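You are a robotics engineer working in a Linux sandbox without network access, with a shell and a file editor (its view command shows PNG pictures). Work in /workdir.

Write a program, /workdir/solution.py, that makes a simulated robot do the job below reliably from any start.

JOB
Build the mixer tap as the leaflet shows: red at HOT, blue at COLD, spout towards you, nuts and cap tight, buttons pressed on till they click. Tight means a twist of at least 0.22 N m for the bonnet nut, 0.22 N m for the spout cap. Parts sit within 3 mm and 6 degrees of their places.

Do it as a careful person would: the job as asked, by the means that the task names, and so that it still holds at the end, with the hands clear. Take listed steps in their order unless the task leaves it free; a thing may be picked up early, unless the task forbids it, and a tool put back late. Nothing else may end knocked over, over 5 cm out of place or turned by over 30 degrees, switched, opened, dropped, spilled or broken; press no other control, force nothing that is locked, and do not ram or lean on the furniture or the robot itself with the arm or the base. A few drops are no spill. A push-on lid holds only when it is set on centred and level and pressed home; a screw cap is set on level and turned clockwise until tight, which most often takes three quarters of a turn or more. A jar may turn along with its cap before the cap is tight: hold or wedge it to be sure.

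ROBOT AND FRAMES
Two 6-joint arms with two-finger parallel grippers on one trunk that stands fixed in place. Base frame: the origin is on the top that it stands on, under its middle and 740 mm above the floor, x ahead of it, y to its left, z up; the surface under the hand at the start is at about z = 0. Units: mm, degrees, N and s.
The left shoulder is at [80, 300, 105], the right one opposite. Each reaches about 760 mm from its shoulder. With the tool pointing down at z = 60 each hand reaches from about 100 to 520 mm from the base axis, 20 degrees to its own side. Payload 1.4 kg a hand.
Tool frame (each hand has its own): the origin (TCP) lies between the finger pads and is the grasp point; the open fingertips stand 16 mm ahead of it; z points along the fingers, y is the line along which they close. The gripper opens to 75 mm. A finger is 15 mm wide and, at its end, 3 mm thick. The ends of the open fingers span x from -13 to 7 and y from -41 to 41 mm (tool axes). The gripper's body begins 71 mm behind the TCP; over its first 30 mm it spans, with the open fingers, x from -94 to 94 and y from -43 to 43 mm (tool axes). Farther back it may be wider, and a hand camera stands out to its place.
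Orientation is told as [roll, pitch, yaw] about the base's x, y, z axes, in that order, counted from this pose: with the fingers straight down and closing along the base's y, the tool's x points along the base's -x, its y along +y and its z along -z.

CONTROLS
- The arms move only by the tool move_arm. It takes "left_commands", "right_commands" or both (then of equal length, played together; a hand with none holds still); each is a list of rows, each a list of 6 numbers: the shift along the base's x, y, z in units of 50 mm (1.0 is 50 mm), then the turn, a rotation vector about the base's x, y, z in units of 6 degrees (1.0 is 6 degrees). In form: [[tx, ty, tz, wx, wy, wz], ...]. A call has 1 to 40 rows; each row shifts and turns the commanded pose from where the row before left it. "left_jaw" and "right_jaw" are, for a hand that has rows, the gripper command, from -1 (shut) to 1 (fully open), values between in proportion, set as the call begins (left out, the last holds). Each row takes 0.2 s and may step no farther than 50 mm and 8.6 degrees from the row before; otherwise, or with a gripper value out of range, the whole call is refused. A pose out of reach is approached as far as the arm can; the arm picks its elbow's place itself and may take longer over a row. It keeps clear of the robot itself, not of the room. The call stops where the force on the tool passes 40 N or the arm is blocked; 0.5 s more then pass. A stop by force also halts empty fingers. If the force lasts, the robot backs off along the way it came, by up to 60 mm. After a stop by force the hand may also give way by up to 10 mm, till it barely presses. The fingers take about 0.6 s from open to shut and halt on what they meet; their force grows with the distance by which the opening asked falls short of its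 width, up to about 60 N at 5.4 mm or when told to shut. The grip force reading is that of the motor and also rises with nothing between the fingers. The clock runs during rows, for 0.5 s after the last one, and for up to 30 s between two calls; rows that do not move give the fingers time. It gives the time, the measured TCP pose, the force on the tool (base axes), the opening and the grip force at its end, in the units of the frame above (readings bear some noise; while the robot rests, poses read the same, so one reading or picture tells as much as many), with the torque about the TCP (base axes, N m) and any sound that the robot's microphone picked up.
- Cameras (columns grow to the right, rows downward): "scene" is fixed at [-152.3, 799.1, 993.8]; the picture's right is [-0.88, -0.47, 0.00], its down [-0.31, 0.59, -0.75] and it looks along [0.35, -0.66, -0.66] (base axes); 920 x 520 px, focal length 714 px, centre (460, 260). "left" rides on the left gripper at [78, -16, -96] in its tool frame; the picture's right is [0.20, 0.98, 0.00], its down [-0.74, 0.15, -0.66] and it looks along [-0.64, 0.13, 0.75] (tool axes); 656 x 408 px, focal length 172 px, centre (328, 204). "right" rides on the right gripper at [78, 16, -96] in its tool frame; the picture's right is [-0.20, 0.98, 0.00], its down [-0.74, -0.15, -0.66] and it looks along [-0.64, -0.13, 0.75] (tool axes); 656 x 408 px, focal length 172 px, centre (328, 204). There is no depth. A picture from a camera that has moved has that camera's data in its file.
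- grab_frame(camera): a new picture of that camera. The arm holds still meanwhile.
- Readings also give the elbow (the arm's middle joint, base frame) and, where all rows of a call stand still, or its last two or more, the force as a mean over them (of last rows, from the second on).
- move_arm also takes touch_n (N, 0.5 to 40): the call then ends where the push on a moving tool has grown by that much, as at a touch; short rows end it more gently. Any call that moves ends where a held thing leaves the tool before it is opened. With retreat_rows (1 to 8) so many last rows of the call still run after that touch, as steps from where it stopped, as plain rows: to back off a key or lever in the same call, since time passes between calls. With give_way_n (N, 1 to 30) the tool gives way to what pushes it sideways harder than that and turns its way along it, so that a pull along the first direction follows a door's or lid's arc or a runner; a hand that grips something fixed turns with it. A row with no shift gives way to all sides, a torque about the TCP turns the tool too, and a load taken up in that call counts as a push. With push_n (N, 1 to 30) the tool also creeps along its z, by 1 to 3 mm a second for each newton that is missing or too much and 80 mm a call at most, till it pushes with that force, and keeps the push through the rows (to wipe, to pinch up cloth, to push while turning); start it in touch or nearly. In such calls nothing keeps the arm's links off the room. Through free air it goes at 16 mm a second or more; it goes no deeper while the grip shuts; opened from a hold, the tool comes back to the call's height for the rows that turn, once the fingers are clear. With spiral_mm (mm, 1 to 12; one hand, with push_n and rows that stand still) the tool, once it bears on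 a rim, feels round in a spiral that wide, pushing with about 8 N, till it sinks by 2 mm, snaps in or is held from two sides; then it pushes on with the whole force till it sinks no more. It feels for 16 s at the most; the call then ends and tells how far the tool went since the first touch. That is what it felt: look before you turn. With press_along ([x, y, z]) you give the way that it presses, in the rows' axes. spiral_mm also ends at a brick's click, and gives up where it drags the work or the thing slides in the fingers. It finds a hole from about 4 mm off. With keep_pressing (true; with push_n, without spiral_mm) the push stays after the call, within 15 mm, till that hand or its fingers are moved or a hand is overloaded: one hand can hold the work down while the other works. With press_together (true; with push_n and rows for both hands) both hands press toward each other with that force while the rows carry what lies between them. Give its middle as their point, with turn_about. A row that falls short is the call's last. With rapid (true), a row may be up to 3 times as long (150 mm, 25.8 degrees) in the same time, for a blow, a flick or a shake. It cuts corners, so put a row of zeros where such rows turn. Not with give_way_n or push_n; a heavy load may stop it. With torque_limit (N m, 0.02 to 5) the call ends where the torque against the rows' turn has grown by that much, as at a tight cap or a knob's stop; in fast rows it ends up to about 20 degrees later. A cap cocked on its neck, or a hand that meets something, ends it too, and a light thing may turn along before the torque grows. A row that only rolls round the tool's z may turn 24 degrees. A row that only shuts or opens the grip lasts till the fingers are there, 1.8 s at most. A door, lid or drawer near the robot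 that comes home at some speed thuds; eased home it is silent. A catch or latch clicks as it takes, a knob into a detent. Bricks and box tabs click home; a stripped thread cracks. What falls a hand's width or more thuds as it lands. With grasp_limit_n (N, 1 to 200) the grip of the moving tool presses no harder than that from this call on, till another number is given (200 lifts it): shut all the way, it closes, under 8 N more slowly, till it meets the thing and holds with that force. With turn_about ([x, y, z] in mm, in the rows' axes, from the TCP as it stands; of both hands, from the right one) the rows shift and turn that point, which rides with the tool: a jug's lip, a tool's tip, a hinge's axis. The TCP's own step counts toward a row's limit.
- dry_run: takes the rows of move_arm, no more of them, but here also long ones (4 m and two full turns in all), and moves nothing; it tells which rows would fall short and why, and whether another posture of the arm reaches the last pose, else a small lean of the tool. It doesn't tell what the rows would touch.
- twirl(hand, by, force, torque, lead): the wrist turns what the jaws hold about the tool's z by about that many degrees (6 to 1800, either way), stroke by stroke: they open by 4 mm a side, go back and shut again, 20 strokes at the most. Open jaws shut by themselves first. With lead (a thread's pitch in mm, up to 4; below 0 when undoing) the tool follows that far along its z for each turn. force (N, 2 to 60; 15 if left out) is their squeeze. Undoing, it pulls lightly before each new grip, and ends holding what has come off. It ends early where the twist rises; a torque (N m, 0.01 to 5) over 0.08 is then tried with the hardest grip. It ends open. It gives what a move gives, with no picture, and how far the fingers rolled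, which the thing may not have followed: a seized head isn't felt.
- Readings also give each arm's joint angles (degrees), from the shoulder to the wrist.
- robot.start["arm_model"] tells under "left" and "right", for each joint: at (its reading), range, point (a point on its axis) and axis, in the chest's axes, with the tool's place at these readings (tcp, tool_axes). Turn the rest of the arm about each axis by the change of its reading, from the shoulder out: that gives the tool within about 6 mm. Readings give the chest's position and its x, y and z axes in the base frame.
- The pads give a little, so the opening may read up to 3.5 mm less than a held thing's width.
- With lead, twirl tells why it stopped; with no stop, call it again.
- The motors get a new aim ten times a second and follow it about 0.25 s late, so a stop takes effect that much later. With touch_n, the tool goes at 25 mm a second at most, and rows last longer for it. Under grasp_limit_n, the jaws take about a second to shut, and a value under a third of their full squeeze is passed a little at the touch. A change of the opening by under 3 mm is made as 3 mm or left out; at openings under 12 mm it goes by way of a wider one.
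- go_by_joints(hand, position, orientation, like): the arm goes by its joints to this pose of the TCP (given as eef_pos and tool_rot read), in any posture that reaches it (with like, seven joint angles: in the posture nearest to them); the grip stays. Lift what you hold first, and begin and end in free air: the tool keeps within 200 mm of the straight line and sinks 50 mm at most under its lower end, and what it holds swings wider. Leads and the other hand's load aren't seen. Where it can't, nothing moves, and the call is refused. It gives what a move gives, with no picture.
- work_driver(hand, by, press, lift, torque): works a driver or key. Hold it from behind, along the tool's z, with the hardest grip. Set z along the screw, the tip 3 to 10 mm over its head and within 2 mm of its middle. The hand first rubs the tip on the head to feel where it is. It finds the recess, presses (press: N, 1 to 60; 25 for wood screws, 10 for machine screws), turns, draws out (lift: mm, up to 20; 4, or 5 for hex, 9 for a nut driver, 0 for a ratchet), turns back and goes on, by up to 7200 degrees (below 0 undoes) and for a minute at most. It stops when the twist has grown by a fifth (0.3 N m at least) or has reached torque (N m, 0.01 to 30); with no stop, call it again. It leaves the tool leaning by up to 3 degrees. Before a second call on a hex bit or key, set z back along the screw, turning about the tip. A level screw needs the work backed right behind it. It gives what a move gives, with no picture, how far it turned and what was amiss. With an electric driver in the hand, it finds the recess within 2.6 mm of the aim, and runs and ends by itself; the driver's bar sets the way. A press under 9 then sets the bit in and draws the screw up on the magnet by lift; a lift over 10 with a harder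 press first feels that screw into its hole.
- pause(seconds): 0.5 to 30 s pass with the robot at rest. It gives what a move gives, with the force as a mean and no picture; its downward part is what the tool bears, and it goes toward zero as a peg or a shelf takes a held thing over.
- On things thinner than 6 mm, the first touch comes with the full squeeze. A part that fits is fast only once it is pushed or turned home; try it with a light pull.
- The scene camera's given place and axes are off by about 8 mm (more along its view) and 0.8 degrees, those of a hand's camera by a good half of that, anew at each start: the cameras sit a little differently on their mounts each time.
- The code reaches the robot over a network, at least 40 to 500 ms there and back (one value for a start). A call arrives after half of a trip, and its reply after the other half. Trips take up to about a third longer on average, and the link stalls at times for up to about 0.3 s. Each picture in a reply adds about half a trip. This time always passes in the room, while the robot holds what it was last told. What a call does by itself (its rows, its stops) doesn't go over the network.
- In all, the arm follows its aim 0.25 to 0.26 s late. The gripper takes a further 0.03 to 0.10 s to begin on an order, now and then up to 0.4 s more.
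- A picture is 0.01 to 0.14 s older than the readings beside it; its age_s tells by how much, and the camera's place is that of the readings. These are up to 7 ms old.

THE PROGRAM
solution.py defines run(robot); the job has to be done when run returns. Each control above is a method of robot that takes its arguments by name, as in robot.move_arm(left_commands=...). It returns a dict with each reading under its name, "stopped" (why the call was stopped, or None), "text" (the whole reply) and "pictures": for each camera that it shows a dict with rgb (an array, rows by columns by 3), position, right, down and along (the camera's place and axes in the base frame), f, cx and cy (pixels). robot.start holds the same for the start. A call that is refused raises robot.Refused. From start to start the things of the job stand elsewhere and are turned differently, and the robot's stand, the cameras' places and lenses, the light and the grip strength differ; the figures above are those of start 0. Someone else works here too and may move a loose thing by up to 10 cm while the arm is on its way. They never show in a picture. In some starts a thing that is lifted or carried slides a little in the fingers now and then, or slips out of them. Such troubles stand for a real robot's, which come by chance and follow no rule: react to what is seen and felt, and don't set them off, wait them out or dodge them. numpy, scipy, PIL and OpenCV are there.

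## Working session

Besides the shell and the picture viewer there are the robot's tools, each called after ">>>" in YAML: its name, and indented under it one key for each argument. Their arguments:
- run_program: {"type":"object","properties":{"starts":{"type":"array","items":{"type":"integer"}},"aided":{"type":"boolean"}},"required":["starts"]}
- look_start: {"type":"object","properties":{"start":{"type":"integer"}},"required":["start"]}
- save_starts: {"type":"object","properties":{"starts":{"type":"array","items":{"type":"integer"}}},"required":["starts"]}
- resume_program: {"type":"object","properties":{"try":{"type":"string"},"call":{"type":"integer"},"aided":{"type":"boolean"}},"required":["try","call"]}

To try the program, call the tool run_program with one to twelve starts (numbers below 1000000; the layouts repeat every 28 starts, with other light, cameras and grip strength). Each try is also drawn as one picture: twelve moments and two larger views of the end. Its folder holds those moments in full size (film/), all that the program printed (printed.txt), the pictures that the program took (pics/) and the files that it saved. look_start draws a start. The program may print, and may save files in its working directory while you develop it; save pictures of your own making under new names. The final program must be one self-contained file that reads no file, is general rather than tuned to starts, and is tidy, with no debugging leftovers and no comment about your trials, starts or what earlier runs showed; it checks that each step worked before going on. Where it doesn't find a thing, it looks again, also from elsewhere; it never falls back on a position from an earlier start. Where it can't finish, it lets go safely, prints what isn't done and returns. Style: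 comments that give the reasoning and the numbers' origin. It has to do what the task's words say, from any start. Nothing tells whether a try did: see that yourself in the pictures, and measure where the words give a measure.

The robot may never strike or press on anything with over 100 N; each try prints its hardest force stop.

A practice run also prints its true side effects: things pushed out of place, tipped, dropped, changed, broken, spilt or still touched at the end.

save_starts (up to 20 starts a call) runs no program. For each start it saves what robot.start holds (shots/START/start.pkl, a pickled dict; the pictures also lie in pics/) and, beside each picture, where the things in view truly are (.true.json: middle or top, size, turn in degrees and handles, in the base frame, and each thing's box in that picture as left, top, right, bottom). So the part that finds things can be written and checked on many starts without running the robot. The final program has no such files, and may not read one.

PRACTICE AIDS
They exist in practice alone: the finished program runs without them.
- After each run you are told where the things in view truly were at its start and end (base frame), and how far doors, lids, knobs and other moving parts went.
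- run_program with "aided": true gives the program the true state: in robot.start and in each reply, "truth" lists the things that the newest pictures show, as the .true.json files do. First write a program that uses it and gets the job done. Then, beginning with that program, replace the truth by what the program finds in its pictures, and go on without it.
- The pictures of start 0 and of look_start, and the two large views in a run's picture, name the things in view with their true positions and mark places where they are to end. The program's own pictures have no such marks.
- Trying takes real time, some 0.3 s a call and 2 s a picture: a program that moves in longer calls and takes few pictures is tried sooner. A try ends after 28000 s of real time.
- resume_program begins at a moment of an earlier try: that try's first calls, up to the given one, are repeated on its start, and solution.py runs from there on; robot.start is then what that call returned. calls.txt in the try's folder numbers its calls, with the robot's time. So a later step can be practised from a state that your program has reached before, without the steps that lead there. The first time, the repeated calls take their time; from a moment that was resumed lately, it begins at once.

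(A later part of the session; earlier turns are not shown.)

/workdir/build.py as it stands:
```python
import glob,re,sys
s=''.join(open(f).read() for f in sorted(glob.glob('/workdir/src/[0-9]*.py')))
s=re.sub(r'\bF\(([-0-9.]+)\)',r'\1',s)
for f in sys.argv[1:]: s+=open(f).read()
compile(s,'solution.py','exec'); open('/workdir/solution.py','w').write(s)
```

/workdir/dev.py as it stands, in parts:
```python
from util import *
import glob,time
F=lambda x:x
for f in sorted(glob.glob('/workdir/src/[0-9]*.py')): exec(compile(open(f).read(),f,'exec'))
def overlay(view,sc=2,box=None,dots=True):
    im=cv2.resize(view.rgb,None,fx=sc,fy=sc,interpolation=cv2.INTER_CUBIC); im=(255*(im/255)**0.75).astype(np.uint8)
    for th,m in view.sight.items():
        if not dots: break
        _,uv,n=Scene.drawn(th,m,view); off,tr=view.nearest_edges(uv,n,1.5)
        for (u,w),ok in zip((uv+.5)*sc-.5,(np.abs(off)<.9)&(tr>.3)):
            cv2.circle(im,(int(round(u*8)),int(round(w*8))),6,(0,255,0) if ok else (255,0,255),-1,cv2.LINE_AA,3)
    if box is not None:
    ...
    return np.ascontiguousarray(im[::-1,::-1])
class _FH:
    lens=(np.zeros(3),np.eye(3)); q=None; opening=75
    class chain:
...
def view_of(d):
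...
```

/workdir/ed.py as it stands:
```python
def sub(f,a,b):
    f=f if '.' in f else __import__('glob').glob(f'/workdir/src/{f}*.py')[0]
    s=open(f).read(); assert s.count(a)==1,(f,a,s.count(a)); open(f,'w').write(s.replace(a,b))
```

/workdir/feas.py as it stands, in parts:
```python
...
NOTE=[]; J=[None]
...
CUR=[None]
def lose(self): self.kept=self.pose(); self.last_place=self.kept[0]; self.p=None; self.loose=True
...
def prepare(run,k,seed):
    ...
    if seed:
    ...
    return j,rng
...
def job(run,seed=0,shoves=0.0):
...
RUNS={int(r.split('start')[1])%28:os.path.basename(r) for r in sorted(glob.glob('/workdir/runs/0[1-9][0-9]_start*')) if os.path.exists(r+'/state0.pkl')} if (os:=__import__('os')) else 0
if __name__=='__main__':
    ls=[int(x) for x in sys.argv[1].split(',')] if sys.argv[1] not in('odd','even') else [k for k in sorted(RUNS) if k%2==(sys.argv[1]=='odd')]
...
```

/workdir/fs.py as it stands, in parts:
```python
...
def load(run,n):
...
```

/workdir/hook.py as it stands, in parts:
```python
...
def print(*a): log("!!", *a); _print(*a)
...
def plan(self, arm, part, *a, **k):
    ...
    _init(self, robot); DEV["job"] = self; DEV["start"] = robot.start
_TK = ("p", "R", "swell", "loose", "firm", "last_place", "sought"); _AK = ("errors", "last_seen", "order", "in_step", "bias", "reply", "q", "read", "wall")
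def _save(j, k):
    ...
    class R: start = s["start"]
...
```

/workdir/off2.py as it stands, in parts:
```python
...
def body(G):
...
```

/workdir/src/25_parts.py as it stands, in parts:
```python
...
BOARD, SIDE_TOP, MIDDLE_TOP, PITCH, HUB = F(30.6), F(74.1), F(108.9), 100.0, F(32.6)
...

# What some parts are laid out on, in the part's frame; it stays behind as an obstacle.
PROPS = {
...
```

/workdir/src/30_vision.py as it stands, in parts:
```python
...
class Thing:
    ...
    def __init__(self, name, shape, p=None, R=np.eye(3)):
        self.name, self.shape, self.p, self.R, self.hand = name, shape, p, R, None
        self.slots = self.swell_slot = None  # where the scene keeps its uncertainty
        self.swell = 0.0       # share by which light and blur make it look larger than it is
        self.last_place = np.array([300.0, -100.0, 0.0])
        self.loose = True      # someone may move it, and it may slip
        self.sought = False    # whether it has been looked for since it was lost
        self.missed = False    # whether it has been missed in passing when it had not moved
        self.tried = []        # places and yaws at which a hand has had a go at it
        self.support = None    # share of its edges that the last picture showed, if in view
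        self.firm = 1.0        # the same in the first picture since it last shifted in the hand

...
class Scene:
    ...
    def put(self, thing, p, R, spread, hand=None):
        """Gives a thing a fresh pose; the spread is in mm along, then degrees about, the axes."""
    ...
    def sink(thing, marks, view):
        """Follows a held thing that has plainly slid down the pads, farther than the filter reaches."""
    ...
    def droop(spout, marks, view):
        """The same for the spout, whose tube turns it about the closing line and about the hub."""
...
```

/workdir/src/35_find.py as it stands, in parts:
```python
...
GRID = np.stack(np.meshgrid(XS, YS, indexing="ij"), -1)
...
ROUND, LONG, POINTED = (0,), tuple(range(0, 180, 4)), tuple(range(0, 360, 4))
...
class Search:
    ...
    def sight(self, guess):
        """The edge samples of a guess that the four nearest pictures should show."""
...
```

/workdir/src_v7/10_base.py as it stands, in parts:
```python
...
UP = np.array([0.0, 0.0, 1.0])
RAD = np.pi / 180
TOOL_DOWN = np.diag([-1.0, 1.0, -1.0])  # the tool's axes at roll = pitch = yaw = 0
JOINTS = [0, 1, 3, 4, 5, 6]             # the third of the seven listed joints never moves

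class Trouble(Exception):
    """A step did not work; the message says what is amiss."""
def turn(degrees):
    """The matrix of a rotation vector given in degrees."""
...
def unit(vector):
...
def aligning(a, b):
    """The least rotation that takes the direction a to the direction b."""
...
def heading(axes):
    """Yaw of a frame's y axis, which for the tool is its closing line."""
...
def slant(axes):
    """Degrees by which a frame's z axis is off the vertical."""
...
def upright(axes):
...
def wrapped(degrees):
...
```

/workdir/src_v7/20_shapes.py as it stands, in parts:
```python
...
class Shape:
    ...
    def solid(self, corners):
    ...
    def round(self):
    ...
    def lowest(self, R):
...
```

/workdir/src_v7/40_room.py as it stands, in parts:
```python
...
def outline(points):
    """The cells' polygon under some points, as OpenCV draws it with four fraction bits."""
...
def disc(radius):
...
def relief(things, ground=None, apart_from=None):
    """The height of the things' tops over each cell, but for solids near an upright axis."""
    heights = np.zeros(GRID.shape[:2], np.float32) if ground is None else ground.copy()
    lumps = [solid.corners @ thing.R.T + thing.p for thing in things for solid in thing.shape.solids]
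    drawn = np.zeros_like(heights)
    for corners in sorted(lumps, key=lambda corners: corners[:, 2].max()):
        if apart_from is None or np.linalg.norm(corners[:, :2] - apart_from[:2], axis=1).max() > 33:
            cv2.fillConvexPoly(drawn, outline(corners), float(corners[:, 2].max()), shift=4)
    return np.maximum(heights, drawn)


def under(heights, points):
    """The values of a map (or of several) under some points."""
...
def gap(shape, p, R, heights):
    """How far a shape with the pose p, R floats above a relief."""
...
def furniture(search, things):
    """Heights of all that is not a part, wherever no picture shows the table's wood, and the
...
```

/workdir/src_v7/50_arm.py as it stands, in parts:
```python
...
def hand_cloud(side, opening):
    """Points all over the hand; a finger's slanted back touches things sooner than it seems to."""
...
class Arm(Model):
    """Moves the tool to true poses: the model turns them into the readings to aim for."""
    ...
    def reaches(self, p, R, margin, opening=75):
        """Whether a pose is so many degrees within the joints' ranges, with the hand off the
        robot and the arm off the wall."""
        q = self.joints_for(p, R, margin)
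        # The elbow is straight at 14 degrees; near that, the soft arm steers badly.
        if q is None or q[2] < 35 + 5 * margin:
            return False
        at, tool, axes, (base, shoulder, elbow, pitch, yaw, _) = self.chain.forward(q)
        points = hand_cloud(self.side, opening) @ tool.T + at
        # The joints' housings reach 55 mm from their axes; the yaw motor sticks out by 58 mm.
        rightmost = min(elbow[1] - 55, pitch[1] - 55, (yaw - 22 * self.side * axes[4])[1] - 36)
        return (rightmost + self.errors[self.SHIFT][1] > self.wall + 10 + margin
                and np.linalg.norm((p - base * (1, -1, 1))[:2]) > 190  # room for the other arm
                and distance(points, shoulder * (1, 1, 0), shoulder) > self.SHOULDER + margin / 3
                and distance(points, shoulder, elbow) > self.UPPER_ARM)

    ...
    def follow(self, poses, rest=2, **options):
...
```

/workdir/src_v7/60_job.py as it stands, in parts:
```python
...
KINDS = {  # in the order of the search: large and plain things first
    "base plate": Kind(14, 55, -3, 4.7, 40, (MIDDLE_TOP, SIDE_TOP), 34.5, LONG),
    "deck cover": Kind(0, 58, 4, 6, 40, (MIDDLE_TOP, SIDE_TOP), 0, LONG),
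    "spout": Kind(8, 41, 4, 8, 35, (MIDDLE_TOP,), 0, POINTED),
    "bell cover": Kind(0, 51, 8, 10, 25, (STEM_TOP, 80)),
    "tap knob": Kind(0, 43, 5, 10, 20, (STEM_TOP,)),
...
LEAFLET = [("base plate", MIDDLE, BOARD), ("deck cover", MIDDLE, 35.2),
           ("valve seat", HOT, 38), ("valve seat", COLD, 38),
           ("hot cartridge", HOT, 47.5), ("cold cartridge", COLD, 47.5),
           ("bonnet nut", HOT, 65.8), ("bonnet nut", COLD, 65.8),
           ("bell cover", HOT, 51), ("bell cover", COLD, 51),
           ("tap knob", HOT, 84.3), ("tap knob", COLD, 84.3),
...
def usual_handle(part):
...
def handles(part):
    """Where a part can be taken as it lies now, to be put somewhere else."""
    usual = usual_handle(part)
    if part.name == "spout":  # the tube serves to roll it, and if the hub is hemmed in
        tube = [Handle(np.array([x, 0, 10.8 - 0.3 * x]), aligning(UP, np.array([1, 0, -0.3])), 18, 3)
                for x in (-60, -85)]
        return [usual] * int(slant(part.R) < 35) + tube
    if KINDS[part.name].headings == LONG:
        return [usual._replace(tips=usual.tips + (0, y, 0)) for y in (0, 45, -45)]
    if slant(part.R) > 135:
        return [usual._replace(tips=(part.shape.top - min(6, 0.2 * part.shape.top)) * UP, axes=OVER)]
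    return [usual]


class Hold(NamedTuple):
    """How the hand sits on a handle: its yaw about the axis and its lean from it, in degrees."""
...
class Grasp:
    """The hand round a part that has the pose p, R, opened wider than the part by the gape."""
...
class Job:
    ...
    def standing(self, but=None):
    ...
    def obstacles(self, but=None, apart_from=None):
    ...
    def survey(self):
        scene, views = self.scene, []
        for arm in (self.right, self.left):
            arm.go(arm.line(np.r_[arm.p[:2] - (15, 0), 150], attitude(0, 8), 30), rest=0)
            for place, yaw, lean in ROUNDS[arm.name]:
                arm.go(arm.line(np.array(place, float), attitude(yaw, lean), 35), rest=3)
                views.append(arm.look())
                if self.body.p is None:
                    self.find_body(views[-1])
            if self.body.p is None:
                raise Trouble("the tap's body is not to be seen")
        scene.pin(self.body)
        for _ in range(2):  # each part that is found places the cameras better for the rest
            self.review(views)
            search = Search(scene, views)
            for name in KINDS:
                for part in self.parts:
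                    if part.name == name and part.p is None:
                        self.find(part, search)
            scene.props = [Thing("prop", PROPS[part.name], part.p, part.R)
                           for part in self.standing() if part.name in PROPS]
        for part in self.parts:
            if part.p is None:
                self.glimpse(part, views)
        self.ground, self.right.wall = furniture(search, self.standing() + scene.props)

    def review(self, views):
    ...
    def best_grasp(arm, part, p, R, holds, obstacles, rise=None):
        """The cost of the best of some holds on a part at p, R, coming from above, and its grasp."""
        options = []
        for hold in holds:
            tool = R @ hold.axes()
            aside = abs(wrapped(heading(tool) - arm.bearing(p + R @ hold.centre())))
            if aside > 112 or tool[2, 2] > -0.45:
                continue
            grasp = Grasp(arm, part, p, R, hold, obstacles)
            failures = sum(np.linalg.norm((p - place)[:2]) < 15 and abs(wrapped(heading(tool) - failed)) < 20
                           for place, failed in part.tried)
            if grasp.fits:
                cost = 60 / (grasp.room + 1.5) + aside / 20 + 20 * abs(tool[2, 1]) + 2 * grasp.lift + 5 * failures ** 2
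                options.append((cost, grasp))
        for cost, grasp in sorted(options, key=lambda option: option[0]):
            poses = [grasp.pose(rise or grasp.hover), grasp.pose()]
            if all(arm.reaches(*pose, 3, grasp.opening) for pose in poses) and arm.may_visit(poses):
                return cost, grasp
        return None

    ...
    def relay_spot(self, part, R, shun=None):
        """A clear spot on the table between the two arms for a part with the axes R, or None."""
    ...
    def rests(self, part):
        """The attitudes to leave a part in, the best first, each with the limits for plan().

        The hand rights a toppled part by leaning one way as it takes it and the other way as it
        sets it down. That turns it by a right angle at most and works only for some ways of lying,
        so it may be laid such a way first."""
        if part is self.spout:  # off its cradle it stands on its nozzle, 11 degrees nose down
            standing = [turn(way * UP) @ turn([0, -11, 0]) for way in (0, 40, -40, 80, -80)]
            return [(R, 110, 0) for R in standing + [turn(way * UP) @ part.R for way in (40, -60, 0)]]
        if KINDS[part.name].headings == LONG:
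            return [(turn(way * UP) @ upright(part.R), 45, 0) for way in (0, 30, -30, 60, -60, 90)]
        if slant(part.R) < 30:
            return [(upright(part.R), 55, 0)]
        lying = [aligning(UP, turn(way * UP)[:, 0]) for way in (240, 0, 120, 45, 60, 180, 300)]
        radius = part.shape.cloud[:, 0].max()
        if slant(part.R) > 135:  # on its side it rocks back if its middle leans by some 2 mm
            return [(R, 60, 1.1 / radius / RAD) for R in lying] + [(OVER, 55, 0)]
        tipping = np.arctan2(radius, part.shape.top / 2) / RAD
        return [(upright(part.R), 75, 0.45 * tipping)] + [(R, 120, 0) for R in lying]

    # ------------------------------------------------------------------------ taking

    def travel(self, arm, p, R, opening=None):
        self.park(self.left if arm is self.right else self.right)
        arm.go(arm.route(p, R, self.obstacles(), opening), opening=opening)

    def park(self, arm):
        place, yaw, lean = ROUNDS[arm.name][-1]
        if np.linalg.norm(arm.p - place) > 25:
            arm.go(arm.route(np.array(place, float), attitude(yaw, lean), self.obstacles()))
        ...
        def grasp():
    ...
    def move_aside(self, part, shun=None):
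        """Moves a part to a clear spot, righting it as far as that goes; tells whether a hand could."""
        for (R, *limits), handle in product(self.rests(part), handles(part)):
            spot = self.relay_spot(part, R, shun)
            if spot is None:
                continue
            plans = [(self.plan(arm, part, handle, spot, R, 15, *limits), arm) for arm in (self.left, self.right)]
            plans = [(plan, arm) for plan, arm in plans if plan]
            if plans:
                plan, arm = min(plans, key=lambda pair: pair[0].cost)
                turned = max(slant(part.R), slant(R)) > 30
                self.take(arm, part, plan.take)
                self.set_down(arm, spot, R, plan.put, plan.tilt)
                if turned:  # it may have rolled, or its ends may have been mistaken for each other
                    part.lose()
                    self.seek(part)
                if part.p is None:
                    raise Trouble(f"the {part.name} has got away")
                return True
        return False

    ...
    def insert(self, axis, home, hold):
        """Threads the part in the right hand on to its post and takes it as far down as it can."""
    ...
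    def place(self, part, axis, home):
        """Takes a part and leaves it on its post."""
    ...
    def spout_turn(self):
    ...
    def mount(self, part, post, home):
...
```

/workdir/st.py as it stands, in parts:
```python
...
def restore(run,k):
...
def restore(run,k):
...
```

```bash
cd /workdir; export OMP_NUM_THREADS=1; python3 - <<'E'
from ed import sub
sub('30','''            for follow in (self.droop, self.sink, self.droop) if thing.name == "spout" else (self.sink,):
                follow(thing, sight[thing], view)
''','''            self.sink(thing, sight[thing], view)
            if thing.name == "spout":
                self.droop(thing, sight[thing], view)
''')
E
for r in 172 179; do echo == $r; grep -nE "PLAN|DRY|!!|FALLEN|DROP" runs/025_start$r/log.txt | grep -v "PLAN.*None" | tail -32 | head -14 | cut -c1-330; done
```

```text
== 172
314:  DRY 192 0 [ 250.7 -151.7   56.4] left hand would fall short: row 26 (row 26: the arm would meet the other arm; short by 17.0 mm and 0.0 degrees; no clear posture reaches the last pose from here; it does with the tool turned by [-13.0, 0.0, -7.0] degrees about the base axes)
315:  DRY 193 0 [ 250.7 -151.7   56.4] left hand would fall short: row 35, 36 (row 35: the arm would meet the other arm; short by 14.0 mm and 0.0 degrees; no clear posture reaches the last pose from here; it does with the tool turned by [-13.0, 0.0, -7.0] degrees about the base axes)
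316:  DRY 194 0 [ 250.7 -151.7   56.4] left hand would fall short: row 37 (row 37: the arm would meet the other arm; short by 18.0 mm and 0.0 degrees; no clear posture reaches the last pose from here; it does with the tool turned by [-13.0, 0.0, -7.0] degrees about the base axes)
317:!! Trouble: the left hand finds no way to [ 251. -152.   56.].
321:  PLAN left base plate [ 300.4 -151.5   29.6] -> [612. 254.   0.] cost 353 tips [ 0. 45. -3.] take -90 25 put -90 25.0 tilt 0 0.4s
323:  DRY 195 0 [ 250.7 -151.7   56.4] left hand would fall short: row 23, 24, 25 (row 23: the arm would meet the other arm; short by 14.0 mm and 1.0 degrees; no clear posture reaches the last pose from here; it does with the tool turned by [-13.0, 0.0, -7.0] degrees about the base axes)
324:  DRY 196 0 [ 250.7 -151.7   56.4] left hand would fall short: row 27 (row 27: the arm would meet the other arm; short by 18.0 mm and 0.0 degrees; no clear posture reaches the last pose from here; it does with the tool turned by [-13.0, 0.0, -7.0] degrees about the base axes)
325:  DRY 197 0 [ 250.7 -151.7   56.4] left hand would fall short: row 36, 37, 38 (row 36: the arm would meet the other arm; short by 12.0 mm and 0.0 degrees; no clear posture reaches the last pose from here; it does with the tool turned by [-13.0, 0.0, -7.0] degrees about the base axes)
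326:  DRY 198 0 [ 250.7 -151.7   56.4] left hand would fall short: row 20 (row 20: the arm would meet the other arm; short by 16.0 mm and 0.0 degrees; no clear posture reaches the last pose from here; it does with the tool turned by [-13.0, 0.0, -7.0] degrees about the base axes)
327:  DRY 199 0 [ 250.7 -151.7   56.4] left hand would fall short: row 36, 37, 38 (row 36: the arm would meet the other arm; short by 13.0 mm and 1.0 degrees; no clear posture reaches the last pose from here; it does with the tool turned by [-13.0, 0.0, -7.0] degrees about the base axes)
328:  DRY 200 0 [ 250.7 -151.7   56.4] left hand would fall short: row 20 (row 20: the arm would meet the other arm; short by 16.0 mm and 0.0 degrees; no clear posture reaches the last pose from here; it does with the tool turned by [-13.0, 0.0, -7.0] degrees about the base axes)
329:  DRY 201 0 [ 250.7 -151.7   56.4] left hand would fall short: row 27, 28 (row 27: the arm would meet the other arm; short by 14.0 mm and 0.0 degrees; no clear posture reaches the last pose from here; it does with the tool turned by [-13.0, 0.0, -7.0] degrees about the base axes)
330:  DRY 202 0 [ 250.7 -151.7   56.4] left hand would fall short: row 29 (row 29: the arm would meet the other arm; short by 16.0 mm and 0.0 degrees; no clear posture reaches the last pose from here; it does with the tool turned by [-13.0, 0.0, -7.0] degrees about the base axes)
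331:  DRY 203 0 [ 250.7 -151.7   56.4] left hand would fall short: row 25, 26, 27 (row 25: the arm would meet the other arm; short by 13.0 mm and 1.0 degrees; no clear posture reaches the last pose from here; it does with the tool turned by [-13.0, 0.0, -7.0] degrees about the base axes)
== 179
407:  DRY 203 0 [ 218.7 -174.7   42.4] left hand would fall short: row 27 (row 27: the arm would meet the other arm; short by 11.0 mm and 0.0 degrees; no clear posture reaches the last pose from here; it does with the tool turned by [-15.0, -1.0, -3.0] degrees about the base axes)
408:  DRY 204 0 [ 218.7 -174.7   42.4] left hand would fall short: row 37 (row 37: the arm would meet the other arm; short by 10.0 mm and 0.0 degrees; no clear posture reaches the last pose from here; it does with the tool turned by [-15.0, -1.0, -3.0] degrees about the base axes)
409:  DRY 205 0 [ 218.7 -174.7   42.4] left hand would fall short: row 38 (row 38: the arm would meet the other arm; short by 10.0 mm and 0.0 degrees; no clear posture reaches the last pose from here; it does with the tool turned by [-15.0, -1.0, -3.0] degrees about the base axes)
410:!! Trouble: the left hand finds no way to [ 219. -175.   42.].
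414:  PLAN left valve seat [ 209.8 -179.6    9.3] -> [242.    4.    9.2] cost 347 tips [0. 0. 5.] take 0 100 put 240 100.0 tilt 0 0.9s
416:  DRY 207 0 [ 218.7 -174.7   42.4] left hand would fall short: row 26 (row 26: the arm would meet the other arm; short by 10.0 mm and 0.0 degrees; no clear posture reaches the last pose from here; it does with the tool turned by [-15.0, -1.0, -3.0] degrees about the base axes)
417:  DRY 208 0 [ 218.7 -174.7   42.4] left hand would fall short: row 28 (row 28: the arm would meet the other arm; short by 11.0 mm and 0.0 degrees; no clear posture reaches the last pose from here; it does with the tool turned by [-15.0, -1.0, -3.0] degrees about the base axes)
418:  DRY 209 0 [ 218.7 -174.7   42.4] left hand would fall short: row 20 (row 20: the arm would meet the other arm; short by 9.0 mm and 0.0 degrees; no clear posture reaches the last pose from here; it does with the tool turned by [-15.0, -1.0, -3.0] degrees about the base axes)
419:  DRY 210 0 [ 218.7 -174.7   42.4] left hand would fall short: row 21 (row 21: the arm would meet the other arm; short by 9.0 mm and 0.0 degrees; no clear posture reaches the last pose from here; it does with the tool turned by [-15.0, -1.0, -3.0] degrees about the base axes)
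420:  DRY 211 0 [ 218.7 -174.7   42.4] left hand would fall short: row 20 (row 20: the arm would meet the other arm; short by 9.0 mm and 0.0 degrees; no clear posture reaches the last pose from here; it does with the tool turned by [-15.0, -1.0, -3.0] degrees about the base axes)
421:  DRY 212 0 [ 218.7 -174.7   42.4] left hand would fall short: row 21 (row 21: the arm would meet the other arm; short by 9.0 mm and 0.0 degrees; no clear posture reaches the last pose from here; it does with the tool turned by [-15.0, -1.0, -3.0] degrees about the base axes)
422:  DRY 213 0 [ 218.7 -174.7   42.4] left hand would fall short: row 29 (row 29: the arm would meet the other arm; short by 10.0 mm and 0.0 degrees; no clear posture reaches the last pose from here; it does with the tool turned by [-15.0, -1.0, -3.0] degrees about the base axes)
423:  DRY 214 0 [ 218.7 -174.7   42.4] left hand would fall short: row 30 (row 30: the arm would meet the other arm; short by 10.0 mm and 0.0 degrees; no clear posture reaches the last pose from here; it does with the tool turned by [-15.0, -1.0, -3.0] degrees about the base axes)
424:  DRY 215 0 [ 218.7 -174.7   42.4] left hand would fall short: row 29 (row 29: the arm would meet the other arm; short by 9.0 mm and 0.0 degrees; no clear posture reaches the last pose from here; it does with the tool turned by [-15.0, -1.0, -3.0] degrees about the base axes)
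```

```bash
cd /workdir; grep -h "slipped out" runs/01[4-9]_*/log.txt runs/02[0-5]*/log.txt | sort | uniq -c | sort -rn; ls -d runs/01[4-9]_* runs/02[0-5]* | wc -l; grep -l "slipped out" runs/01[4-9]_*/log.txt runs/02[0-5]*/log.txt | while read f; do echo -n "${f:5:12}:$(grep -c 'slipped out' $f) "; done; echo; for r in 168 182 172; do grep -E "FALLEN|DROP" runs/025_start$r/log.txt | head -4; done;  grep -E "FALLEN|DROP" runs/024_start162/log.txt | head -3
```

```text
      9 !! Trouble: the bonnet nut slipped out of the fingers.
      5 !! Trouble: the tap knob slipped out of the fingers.
      3 !! Trouble: the valve seat slipped out of the fingers.
      3 !! Trouble: the bell cover slipped out of the fingers.
      2 !! Trouble: the spout slipped out of the fingers.
      2 !! Trouble: the spout cap slipped out of the fingers.
      2 !! Trouble: the base plate slipped out of the fingers.
      1 !! Trouble: the hot cartridge slipped out of the fingers.
      1 !! Trouble: the hot button slipped out of the fingers.
      1 !! Trouble: the diverter slipped out of the fingers.
      1 !! Trouble: the bearing ring slipped out of the fingers.
78
014_start30/:1 014_start37/:2 017_start45/:1 017_start49/:2 017_start52/:1 017_start67/:1 018_start55/:1 018_start57/:4 019_start112:3 019_start121:3 019_start123:1 022_start144:1 024_start158:3 024_start162:1 024_start165:1 025_start174:1 025_start175:1 025_start177:2 
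  DROP base plate [346.6 104.8  49.7]
  FALLEN 3 0.71 [343.1  90.5   8.5] axis [-0.01, -0.23, 0.97] hd 89 9s
  FALLEN 3 0.71 [343.1  90.5   7.9] axis [-0.0, -0.23, 0.97] hd 89 11s
  FALLEN 3 0.7 [343.2  90.4   7.8] axis [-0.01, -0.23, 0.97] hd 89 28s
  DROP base plate [339.   17.8  51.7]
  FALLEN 3 0.78 [339.4  18.5  15.4] axis [0.01, -0.02, 1.0] hd 117 11s
  DROP base plate [ 322.  -158.2  125.2]
  FALLEN 3 0.71 [ 300.4 -151.6   29.8] axis [-0.0, 0.0, 1.0] hd 91 9s
  DROP base plate [326.6  37.5  49. ]
  FALLEN 3 0.77 [326.3  36.8  14.8] axis [0.01, -0.03, 1.0] hd 111 32s
```

```bash
cd /workdir; export OMP_NUM_THREADS=1; cat > t25.py <<'E'
# planning-only recovery of a dropped plate: t25.py odd|even|list step nseeds
from feas import *
from scipy.optimize import linprog
def settle(j,part,xy,yaw):
    h=relief(j.standing(part),j.ground); R=turn(yaw*UP)
    pts=np.array([(x,y,0) for x in np.linspace(-26,26,14) for y in np.linspace(-127,127,64) if abs(y)<100 or np.hypot(x,abs(y)-100)<27])@R.T
    z=under(h,pts+np.r_[xy,0])
    if z.max()>200: return None
    r=linprog([0,0,1],A_ub=-np.c_[pts[:,:2],np.ones(len(pts))],b_ub=-z,bounds=[(None,None)]*3)
    a,b,c=r.x; n=unit(np.array([-a,-b,1])); R=aligning(UP,n)@R
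    return (np.r_[xy,c],R) if slant(R)<33 else None
def case(l,k,seed):
    j,rng=prepare(RUNS[l],0,0); rng=np.random.default_rng(seed*100+l); name,post,home=LEAFLET[k]
    for t in j.parts: t.laid=(t.p,t.R)
    if k: j.parts[0].loose=False; j.scene.put(j.parts[0],j.body.p+BOARD*UP,j.body.R,[0]*6); j.steps.pop(0)
    part=j.parts[k]; CUR[0]=part
    for _ in range(200):
        s=np.clip(rng.uniform(-.15,1.0),0,1); goal=0 if rng.random()<2 else 180
        h0=wrapped(2*heading(part.R))/2
        if abs(h0)>70 and rng.random()<.5: h0-=180*np.sign(h0)
        pose=settle(j,part,(part.p+(j.body.p-part.p)*s)[:2]+rng.normal(size=2)*9,h0*(1-s)+rng.normal()*6)
        if pose: break
    part.p,part.R=pose; NOTE.clear(); t=time.time(); res='ok'
    for _ in range(3):
        try:
            with contextlib.redirect_stdout(io.StringIO()): j.mount(part,post,home)
            res='ok'; break
        except Trouble as e:
            res=f'FAIL {e}'
            if part.p is None: part.p,part.R=part.kept
            if j.left.load or j.right.load or 'neither' in res: break
    return f'{l}:{seed} s{s:.1f} {pose[0].round()} hd{heading(upright(pose[1])):.0f} sl{slant(pose[1]):.0f} {",".join(NOTE)} {res} {time.time()-t:.0f}s'
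if __name__=='__main__':
    a=sys.argv[1]; k=int(sys.argv[2])
    cs=[(l,s) for l in sorted(RUNS) if l%2==(a=='odd') for s in range(int(sys.argv[3]))] if a in('odd','even') else [tuple(map(int,x.split(':'))) for x in a.split(',')]
    for l,s in cs: print(case(l,k,s),flush=True)
E
(timeout 560 python3 t25.py odd 0 3 > /tmp/a.txt & timeout 560 python3 t25.py even 0 3 > /tmp/b.txt; wait); cat /tmp/a.txt /tmp/b.txt | grep -c " ok "; cat /tmp/a.txt /tmp/b.txt | grep FAIL | cut -c1-150 | sed 's/the base plate/it/'
```

```text
75
5:1 s0.6 [326. -72.  71.] hd45 sl30 l30,l30,l30,l30,l30,l30,l30,l30,l30,l30,l30,l30 FAIL the hand finds no way to mount it 12s
9:2 s0.2 [309.  58.  10.] hd-83 sl22  FAIL neither hand can take it 4s
11:2 s0.4 [340.  13.  24.] hd47 sl14 l20,l20,l20,l20,l20,l20,l20,l20,l20,l20,l20,l20 FAIL the hand finds no way to mount it 12s
6:0 s0.5 [339. -23.  26.] hd56 sl22 l10T,l-5T,l-5T,l-5T,l-5T,l-5T,l-5T,l-5T,l-5T,l-5T,l-5T,l-5T FAIL the hand finds no way to mount it 11s
12:0 s0.1 [340.  84.  12.] hd-85 sl19  FAIL neither hand can take it 4s
16:2 s0.9 [ 323. -161.  101.] hd-1 sl26 l30,l0,l0,r40,r40,l0,r40,l0,r40,l0,r40,l0 FAIL the hand finds no way to mount it 8s
22:1 s0.8 [ 336. -142.   94.] hd18 sl26 l25,l-10,l-10,l-10,l-10,l-10,l-10,l-10,l-10,l-10,l-10,l-10 FAIL the hand finds no way to mount it 
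26:0 s0.4 [350.   1.  24.] hd50 sl17 l15T,l20,l20,l20,l20,l20,l20,l20,l20,l20,l20,l20 FAIL the hand finds no way to mount it 11s
26:1 s0.0 [364. 123.  15.] hd82 sl1 l15,l15,l15,l15,l15,l15,l15,l15,l15,l15,l15,l15 FAIL the hand finds no way to mount it 7s
```

```bash
cd /workdir; export OMP_NUM_THREADS=1; cat > t26.py <<'E'
from st import *
import sys
np.set_printoptions(suppress=True,precision=1,linewidth=220)
j=restore('025_start168','_seek2'); part=j.parts[0]
s=pickle.load(open('runs/025_start168/ov/30.pkl','rb'))
part.p,part.R=np.array([343.1,90.5,8.0]),aligning(UP,np.array([-0.01,-0.23,0.97]))@turn(89*UP)
ob=j.obstacles(part)
print([ (t.name,t.p) for t in j.standing()+j.scene.props if np.linalg.norm(t.p-part.p)<150])
for y in (0,45,-45,75,-75,95,-95):
  h=usual_handle(part); h=h._replace(tips=h.tips+(0,y,0))
  for yaw in (90,-90):
    print(y,yaw,[(lambda g:(l,round(g.lift,1),g.room,bool(g.fits)))(Grasp(j.left,part,part.p,part.R,Hold(h,yaw,l),ob)) for l in (0,15,30)])
im=np.clip(relief(j.standing(),j.ground)*6,0,255).astype(np.uint8)[::-1,::-1]; cv2.imwrite('v/a.png',cv2.resize(im[80:300,60:380],None,fx=3,fy=3,interpolation=0))
E
python3 t26.py
```

```text
[('base plate', array([343.1,  90.5,   8. ])), ('deck cover', array([321.8,  33. ,  -0.3])), ('tap knob', array([408.9, 212.5,   0.3])), ('prop', array([348.4, 125.8,  13.9]))]
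0 90 [(0, np.float64(20.3), -1, False), (15, np.float64(20.1), -1, False), (30, np.float64(20.1), -1, False)]
0 -90 [(0, np.float64(20.3), -1, False), (15, np.float64(20.2), -1, False), (30, np.float64(20.1), -1, False)]
45 90 [(0, np.float64(20.6), -1, False), (15, np.float64(20.4), -1, False), (30, np.float64(20.4), -1, False)]
45 -90 [(0, np.float64(20.6), -1, False), (15, np.float64(20.5), -1, False), (30, np.float64(20.4), -1, False)]
-45 90 [(0, np.float64(20.1), -1, False), (15, np.float64(19.9), -1, False), (30, np.float64(19.8), -1, False)]
-45 -90 [(0, np.float64(20.0), -1, False), (15, np.float64(19.9), -1, False), (30, np.float64(19.8), -1, False)]
75 90 [(0, np.float64(20.8), -1, False), (15, np.float64(20.6), -1, False), (30, np.float64(20.5), -1, False)]
75 -90 [(0, np.float64(20.8), -1, False), (15, np.float64(20.7), -1, False), (30, np.float64(20.6), -1, False)]
-75 90 [(0, np.float64(19.9), -1, False), (15, np.float64(19.7), -1, False), (30, np.float64(34.4), -1, False)]
-75 -90 [(0, np.float64(19.9), -1, False), (15, np.float64(19.7), -1, False), (30, np.float64(19.7), -1, False)]
95 90 [(0, np.float64(20.9), -1, False), (15, np.float64(20.7), -1, False), (30, np.float64(20.7), -1, False)]
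95 -90 [(0, np.float64(20.9), -1, False), (15, np.float64(20.8), -1, False), (30, np.float64(20.7), -1, False)]
-95 90 [(0, np.float64(19.7), -1, False), (15, np.float64(16.1), -1, False), (30, np.float64(66.4), -1, False)]
-95 -90 [(0, np.float64(19.7), -1, False), (15, np.float64(19.6), -1, False), (30, np.float64(16.2), -1, False)]
```

```bash
cd /workdir; export OMP_NUM_THREADS=1; python3 - <<'E'
from ed import sub
sub('40','''    lumps = [solid.corners @ thing.R.T + thing.p for thing in things for solid in thing.shape.solids]
    drawn = np.zeros_like(heights)
    for corners in sorted(lumps, key=lambda corners: corners[:, 2].max()):
        if apart_from is None or np.linalg.norm(corners[:, :2] - apart_from[:2], axis=1).max() > 33:
            cv2.fillConvexPoly(drawn, outline(corners), float(corners[:, 2].max()), shift=4)
    return np.maximum(heights, drawn)
''','''    for thing, solid in ((thing, solid) for thing in things for solid in thing.shape.solids):
        corners = solid.corners @ thing.R.T + thing.p
        if apart_from is None or np.linalg.norm(corners[:, :2] - apart_from[:2], axis=1).max() > 33:
            cells = cv2.fillConvexPoly(np.zeros(heights.shape, np.uint8), outline(corners), 1, shift=4) > 0
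            top = corners[:, 2].max()
            if thing.name in PLATES and 3 < slant(thing.R) < 60:  # it leans on something
                top = thing.p[2] + (thing.shape.top - (GRID[cells] - thing.p[:2]) @ thing.R[:2, 2]) / thing.R[2, 2]
            heights[cells] = np.maximum(heights[cells], top)
    return heights
''')
sub('25','''# What some parts are laid''','''PLATES = ("base plate", "deck cover")

# What some parts are laid''')
sub('25','''}

PLATES''','''}
PLATES''')
sub('30','''        self.last_place = np.array([300.0, -100.0, 0.0])
''','''        self.laid = None       # its pose when the job began
        self.last_place = MIDDLE_OF_TABLE
''')
sub('10','''JOINTS = ''','''MIDDLE_OF_TABLE = np.array([300.0, -100.0, 0.0])
JOINTS = ''')
sub('60','''        self.ground, self.right.wall = furniture(search, self.standing() + scene.props)
''','''            part.laid = None if part.p is None else (part.p, part.R)
        self.ground, self.right.wall = furniture(search, self.standing() + scene.props)
''')
sub('60','''    if KINDS[part.name].headings == LONG:
        return [usual._replace(tips=usual.tips + (0, y, 0)) for y in (0, 45, -45)]''','''    if part.name in PLATES:
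        return [usual._replace(tips=usual.tips + (0, y, 0)) for y in (0, 45, -45, 75, -75)]''')
sub('60','''            return [(R, 110, 0) for R in standing + [turn(way * UP) @ part.R for way in (40, -60, 0)]]
        if KINDS[part.name].headings == LONG:
            return [(turn(way * UP) @ upright(part.R), 45, 0) for way in (0, 30, -30, 60, -60, 90)]
''','''            lying = [turn(way * UP) @ turn([0, -3.5, 0]) @ turn([roll, 0, 0])
                     for way in (0, 60, -60, 120, 180) for roll in (90, -90) if slant(part.R) > 120]
            return [(R, 110, 0) for R in standing + lying + [turn(way * UP) @ part.R for way in (40, -60, 0)]]
        if part.name in PLATES:
            return [(turn(way * UP), 45, 0) for way in range(0, 180, 15)]
''')
sub('60','''    # ------------------------------------------------------------------------ taking
''','''    def places(self, part, shun):
        """The poses to leave a part in, the best first, each with the limits for plan()."""
        places = ((self.relay_spot(part, R, shun), R, *limits) for R, *limits in self.rests(part))
        places = [place for place in places if place[0] is not None]
        if part.name in PLATES:  # few spots are large enough, and most are beyond the right hand's reach
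            places.sort(key=lambda place: np.linalg.norm(place[0] - self.right.chain.points[0]))
            if (part.laid and shun is None and np.linalg.norm(part.p - part.laid[0]) > 8
                    and gap(part.shape, *part.laid, relief(self.standing(part))) > -2):
                places.insert(0, (*part.laid, 45, 0))
        return places

    # ------------------------------------------------------------------------ taking
''')
sub('60','''        for (R, *limits), handle in product(self.rests(part), handles(part)):
            spot = self.relay_spot(part, R, shun)
            if spot is None:
                continue
''','''        for (spot, R, *limits), handle in product(self.places(part, shun), handles(part)):
''')
sub('60','''            if grasp.fits:
''','''            if grasp.fits and failures < 4:
''')
sub('60','''        if KINDS[part.name].headings == LONG:
            R = aligning''','''        if part.name in PLATES:
            R = aligning''')
sub('50','''                and np.linalg.norm((p - base * (1, -1, 1))[:2]) > 190  # room for the other arm
''','''                # The other arm's base stands at y = 300 on its side, and its hand waits there.
                and np.linalg.norm((p - base * (1, -1, 1))[:2]) > 190 and (self.side * points[:, 1]).max() < 215
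''')
E
sed -i 's/"last_place", "sought")/"last_place", "sought", "laid")/' hook.py
(timeout 570 python3 t25.py odd 0 3 > /tmp/a.txt & timeout 570 python3 t25.py even 0 3 > /tmp/b.txt; wait); cat /tmp/a.txt /tmp/b.txt | grep -c " ok "; cat /tmp/a.txt /tmp/b.txt | grep FAIL | cut -c1-150 | sed 's/the base plate/it/'; cat /tmp/a.txt /tmp/b.txt | grep " ok " | awk '{print $(NF-2)}' | sed 's/[-0-9]//g' | sort | uniq -c
```

```text
83
9:2 s0.2 [309.  58.  10.] hd-83 sl22 l10T(deck cover),l-5(deck cover),l-5(deck cover),r25(deck cover),r25(deck cover),l-5(deck cover),r25(deck cover),
      8 l,r
      3 lT,r
     72 r
```

```bash
cd /workdir; export OMP_NUM_THREADS=1; cat > t27.py <<'E'
from t25 import *
print(case(9,0,2)[:300]); j=J[0]; part=j.parts[0]
if part.p is None: part.p,part.R=part.kept
np.set_printoptions(precision=2); print(part.p,part.R[:,2],part.laid[0],heading(part.laid[1]),j.parts[1].p); ob=j.obstacles(part)
for h in handles(part):
  for yaw in (90,-90):
    print(h.tips[1],yaw,[(lambda g:(l,float(round(g.lift,1)),g.room,bool(g.fits)))(Grasp(j.left,part,part.p,part.R,Hold(h,yaw,l),ob)) for l in (0,15,30)])
E
python3 t27.py; (timeout 500 python3 t25.py odd 1 3 > /tmp/a.txt & timeout 500 python3 t25.py even 1 3 > /tmp/b.txt; wait); cat /tmp/a.txt /tmp/b.txt | grep -c " ok "; cat /tmp/a.txt /tmp/b.txt | grep -v " ok " | cut -c1-150 ; cat /tmp/a.txt /tmp/b.txt | grep " ok " | awk '{print $(NF-2)}' | sed 's/[-0-9]//g' | sort | uniq -c
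```

```text
9:2 s0.2 [309.  58.  10.] hd-83 sl22 l10T(deck cover),l-5(deck cover),l-5(deck cover),r25(deck cover),r25(deck cover),l-5(deck cover),r25(deck cover),l-5(deck cover),r25(deck cover) FAIL neither hand can take the base plate 95s
[308.84  58.22  10.24] [-0.05  0.36  0.93] [307.09 112.81  13.84] 96.25236769208017 [160. -12.  -0.]
0.0 90 [(0, 19.2, -1, False), (15, 18.1, -1, False), (30, 18.1, -1, False)]
0.0 -90 [(0, 17.2, -1, False), (15, 18.1, -1, False), (30, 18.1, -1, False)]
45.0 90 [(0, 21.7, -1, False), (15, 18.1, -1, False), (30, 18.1, -1, False)]
45.0 -90 [(0, 21.7, -1, False), (15, 21.6, -1, False), (30, 21.5, -1, False)]
-45.0 90 [(0, 15.6, -1, False), (15, 14.1, -1, False), (30, 15.0, -1, False)]
-45.0 -90 [(0, 15.0, -1, False), (15, 14.1, -1, False), (30, 15.0, -1, False)]
75.0 90 [(0, 6.8, 2, False), (15, 6.7, 2, False), (30, 8.5, 0, False)]
75.0 -90 [(0, 19.2, -1, False), (15, 14.1, -1, False), (30, 9.6, 2, False)]
-75.0 90 [(0, 8.3, 0, False), (15, 6.7, 5, False), (30, 6.6, 5, False)]
-75.0 -90 [(0, 6.8, 9, False), (15, 6.7, 9, False), (30, 6.6, 5, False)]
84
      1 l,S,r
      6 l,r
      1 lT,r
     73 r
      3 rT,r
```

```bash
cd /workdir; export OMP_NUM_THREADS=1; python3 - <<'E'
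from ed import sub
sub('60','''        if not (self.move_aside(part) or any(self.move_aside(other, part.p) for other in others)):
            part.lose()  # a new look may show it otherwise
            raise Trouble(f"neither hand can take the {part.name}")
''','''        if self.move_aside(part):
            return
        if not any(self.move_aside(other, part.p) for other in others) or slant(part.R) > 3:
            part.lose()  # it may have leant on the other; anyway a new look may show it otherwise
            raise Trouble(f"neither hand could take the {part.name} as it lay")
''')
E
cat > t28.py <<'E'
# planning-only recovery of a dropped spout: t28.py odd|even|list nseeds
from feas import *
def case(l,seed):
    j,rng=prepare(RUNS[l],0,0); rng=np.random.default_rng(seed*100+l); name,post,home=LEAFLET[16]
    for t,(n,po,ho) in list(zip(j.parts,LEAFLET))[:16]: t.loose=False; j.scene.put(t,j.body.p+j.body.R@(0,po,ho),j.body.R,[0]*6)
    part=j.spout; CUR[0]=part; h=cv2.dilate(relief(j.standing(part),j.ground),disc(2))
    for _ in range(2000):
        s=rng.uniform(0,1); roll=rng.choice([0,90,-90,180]); R=turn((heading(part.R)*(1-s)+rng.normal()*35)*UP)@turn([0,{0:-11,180:10.3}.get(roll,-3.5),0])@turn([roll,0,0])
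        p=np.r_[(part.p+(j.body.p-part.p)*s)[:2]+rng.normal(size=2)*35,-part.shape.lowest(R)]
        if gap(part.shape,p,R,h)>-.5: break
    part.p,part.R=p,R; NOTE.clear(); t=time.time(); res='ok'
    for _ in range(3):
        try:
            with contextlib.redirect_stdout(io.StringIO()): j.mount(part,post,home)
            res='ok'; break
        except Trouble as e:
            res=f'FAIL {e}'
            if part.p is None: part.p,part.R=part.kept
            if j.left.load or j.right.load: break
    return f'{l}:{seed} {p.round()} hd{np.arctan2(R[1,0],R[0,0])/RAD:.0f} roll{roll} {",".join(NOTE)} {res} {time.time()-t:.0f}s'
if __name__=='__main__':
    a=sys.argv[1]
    cs=[(l,s) for l in sorted(RUNS) if l%2==(a=='odd') for s in range(int(sys.argv[2]))] if a in('odd','even') else [tuple(map(int,x.split(':'))) for x in a.split(',')]
    for l,s in cs: print(case(l,s),flush=True)
E
(timeout 570 python3 t28.py odd 1 > /tmp/a.txt & timeout 570 python3 t28.py even 1 > /tmp/b.txt; wait); cat /tmp/a.txt /tmp/b.txt | cut -c1-170
```

```text
1:0 [ 258. -197.   20.] hd-95 roll90 l100T,S11,r0 ok 5s
3:0 [ 403. -304.   20.] hd-69 roll-90 r-85T,S90,l95T,S11,r10 ok 39s
5:0 [ 429. -295.    4.] hd-77 roll0 r0 ok 1s
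7:0 [ 392. -351.   38.] hd7 roll180 r105T,S170,r110T,S90,l95T,S11,r0 ok 94s
9:0 [ 258. -188.    4.] hd-4 roll0 r10 ok 0s
11:0 [ 405. -332.    4.] hd32 roll0 r0 ok 0s
13:0 [ 419. -353.   38.] hd9 roll180 r85T,S170,r110T,S90,l95T,S11,r0 ok 107s
15:0 [ 457. -317.   38.] hd21 roll180 r85T,S170,r110T,S90,l95T,r10 ok 94s
17:0 [ 443. -245.   20.] hd-64 roll-90 r-85T,S90,l100T,r0 ok 44s
19:0 [ 547. -342.    4.] hd-20 roll0 r105T,r0 ok 2s
21:0 [ 416. -260.   38.] hd-86 roll180 r-85T,S170,l85T,S90,r85T,S90,r85T,S11,r0 ok 152s
23:0 [ 479. -305.    4.] hd85 roll0 r0 ok 1s
25:0 [ 430. -350.    4.] hd2 roll0 r0 ok 0s
27:0 [ 554. -425.   20.] hd-0 roll-90 r100T,HIT[ 503. -382.   44.],S11,r0 ok 8s
0:0 [ 415. -168.   20.] hd69 roll90 r85T,S90,l-90T,r0 ok 34s
2:0 [ 428. -357.    4.] hd0 roll0 r-5 ok 1s
4:0 [ 259. -160.   38.] hd79 roll180 r90T,S170,l-85T,S90,r110T,S11,r0 ok 100s
6:0 [ 377. -255.   20.] hd-84 roll-90 r-95T,S90,l100T,r0 ok 27s
8:0 [ 384. -249.   20.] hd-86 roll-90 r-90T,S90,l95T,r10 ok 28s
10:0 [ 403. -352.   20.] hd25 roll-90 r105T,S90,l95T,S11,r0 ok 26s
12:0 [ 455. -354.    4.] hd4 roll0 r0 ok 0s
14:0 [ 430. -336.   20.] hd-8 roll90 r110T,S90,r80T,r0 ok 26s
16:0 [ 429. -348.    4.] hd49 roll0 r0 ok 0s
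18:0 [ 484. -370.    4.] hd-62 roll0 r-5 ok 1s
20:0 [ 429. -325.   20.] hd-60 roll-90 r-85T,S90,l95T,r0 ok 40s
22:0 [ 403. -361.   20.] hd23 roll-90 r85T,S90,r110T,S11,r0 ok 15s
24:0 [ 459. -282.   20.] hd-92 roll90 r90T,S11,r0 ok 16s
26:0 [ 493. -381.   38.] hd-2 roll180 r85T,S170,r110T,S90,l95T,S11,r0 ok 96s
```

```bash
cd /workdir; export OMP_NUM_THREADS=1; (python3 feas.py odd 1 0.3 > /tmp/a.txt & python3 feas.py even 1 0.3 > /tmp/b.txt; wait) ; cat /tmp/a.txt /tmp/b.txt | grep -E "<<|HIT|OVERLAP|missing" | cut -c1-330; cat /tmp/a.txt /tmp/b.txt | wc -l
```

```text
Still running in the background as job /tmp/bash_jobs.1000/87aefb00605e (pid 25838).
```

```bash
cat /tmp/bash_jobs.1000/87aefb00605e/stdout /tmp/bash_jobs.1000/87aefb00605e/stderr
```

```text
13 025_start181 r25 r0 ~,r0 ~,r0 l0,r0 l0,r0 r5 r0 r5 r0 ~,l0,r5 l5,r0 r5 r0 l0,r0 ~,r0 r5 ~,HIT[ 220. -170.  117.],r0 ~,r0,HIT[ 237. -128.  117.] 51s
28
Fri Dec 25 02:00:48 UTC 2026
```

```bash
cd /workdir; export OMP_NUM_THREADS=1; cat > t29.py <<'E'
import feas
from feas import *
import traceback
_f=Arm.follow
def f(self,poses,*a,**k):
    n=len(NOTE); w=self.opening; r=_f(self,poses,*a,**k)
    if len(NOTE)>n:
        j=J[0]; ob=relief(j.standing(),j.ground); print([x.name for x in traceback.extract_stack()[-6:-1]],len(poses),w,self.opening,self.load and self.load.name,'spout',j.spout_turn(),CUR[0].name,CUR[0].pose()[0],file=sys.stderr)
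        for p,R in poses:
            pts=hand_cloud(self.side,round(self.opening))@R.T+p; d=under(ob,pts)-pts[:,2]; 
            if d.max()>-3: print('  ',p,round(heading(R)),round(slant(R)),round(d.max(),1),pts[d.argmax()],file=sys.stderr)
    return r
Arm.follow=Arm.go=f
print(job(RUNS[13],113,.3))
E
python3 t29.py 2>&1 | cut -c1-200 | head -30
```

```text
['<module>', 'job', 'mount', 'place', 'swivel'] 17 19.5 19.5 None spout 2.842170943040401e-14 bearing ring [ 252. -265.    0.]
   [ 218. -185.  117.] -3 180 17.1 [ 224. -196.  102.]
   [ 218. -180.  117.] -5 180 17.1 [ 224. -191.  102.]
   [ 219. -175.  117.] -8 180 17.1 [ 224. -186.  102.]
   [ 220. -170.  117.] -11 180 17.1 [ 225. -181.  102.]
   [ 221. -165.  117.] -13 180 2.9 [ 234. -181.  116.]
   [ 222. -160.  117.] -16 180 2.1 [ 243. -183.  117.]
   [ 223. -155.  117.] -19 180 -2.1 [ 247. -182.  121.]
['<module>', 'job', 'mount', 'clamp_spout', 'swivel'] 18 19.5 19.5 None spout -45.0 spout cap [ 328. -190.  102.]
   [ 246. -116.  117.] -42 180 17.1 [ 258. -114.  102.]
   [ 243. -120.  117.] -39 180 19.4 [ 244. -107.  102.]
   [ 240. -124.  117.] -37 180 19.4 [ 240. -111.  102.]
   [ 237. -128.  117.] -34 180 17.1 [ 248. -124.  102.]
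   [ 234. -133.  117.] -31 180 2.1 [ 262. -138.  117.]
   [ 231. -137.  117.] -29 180 2.1 [ 262. -136.  117.]
   [ 229. -142.  117.] -26 180 -2.1 [ 265. -139.  121.]
r25 r0 ~,r0 ~,r0 l0,r0 l0,r0 r5 r0 r5 r0 ~,l0,r5 l5,r0 r5 r0 l0,r0 ~,r0 r5 ~,HIT[ 220. -170.  117.],r0 ~,r0,HIT[ 237. -128.  117.] 49s
```

```bash
cd /workdir; export OMP_NUM_THREADS=1; python3 build.py hook.py; mv drop.json drop.off; python3 smoke.py 019_start119 2>&1 | tail -3; mv drop.off drop.json; cat drop.json
```

```text
!! The tap is built.
END real 80s [('base plate', array([ 0. ,  0. , 30.6])), ('deck cover', array([ 0. ,  0. , 35.2])), ('valve seat', array([  0., 100.,  38.])), ('valve seat', array([  -0.
The tap is built.
{"all":0.13,"spout":0.6,"base plate":0.35,"deck cover":0.35}
```

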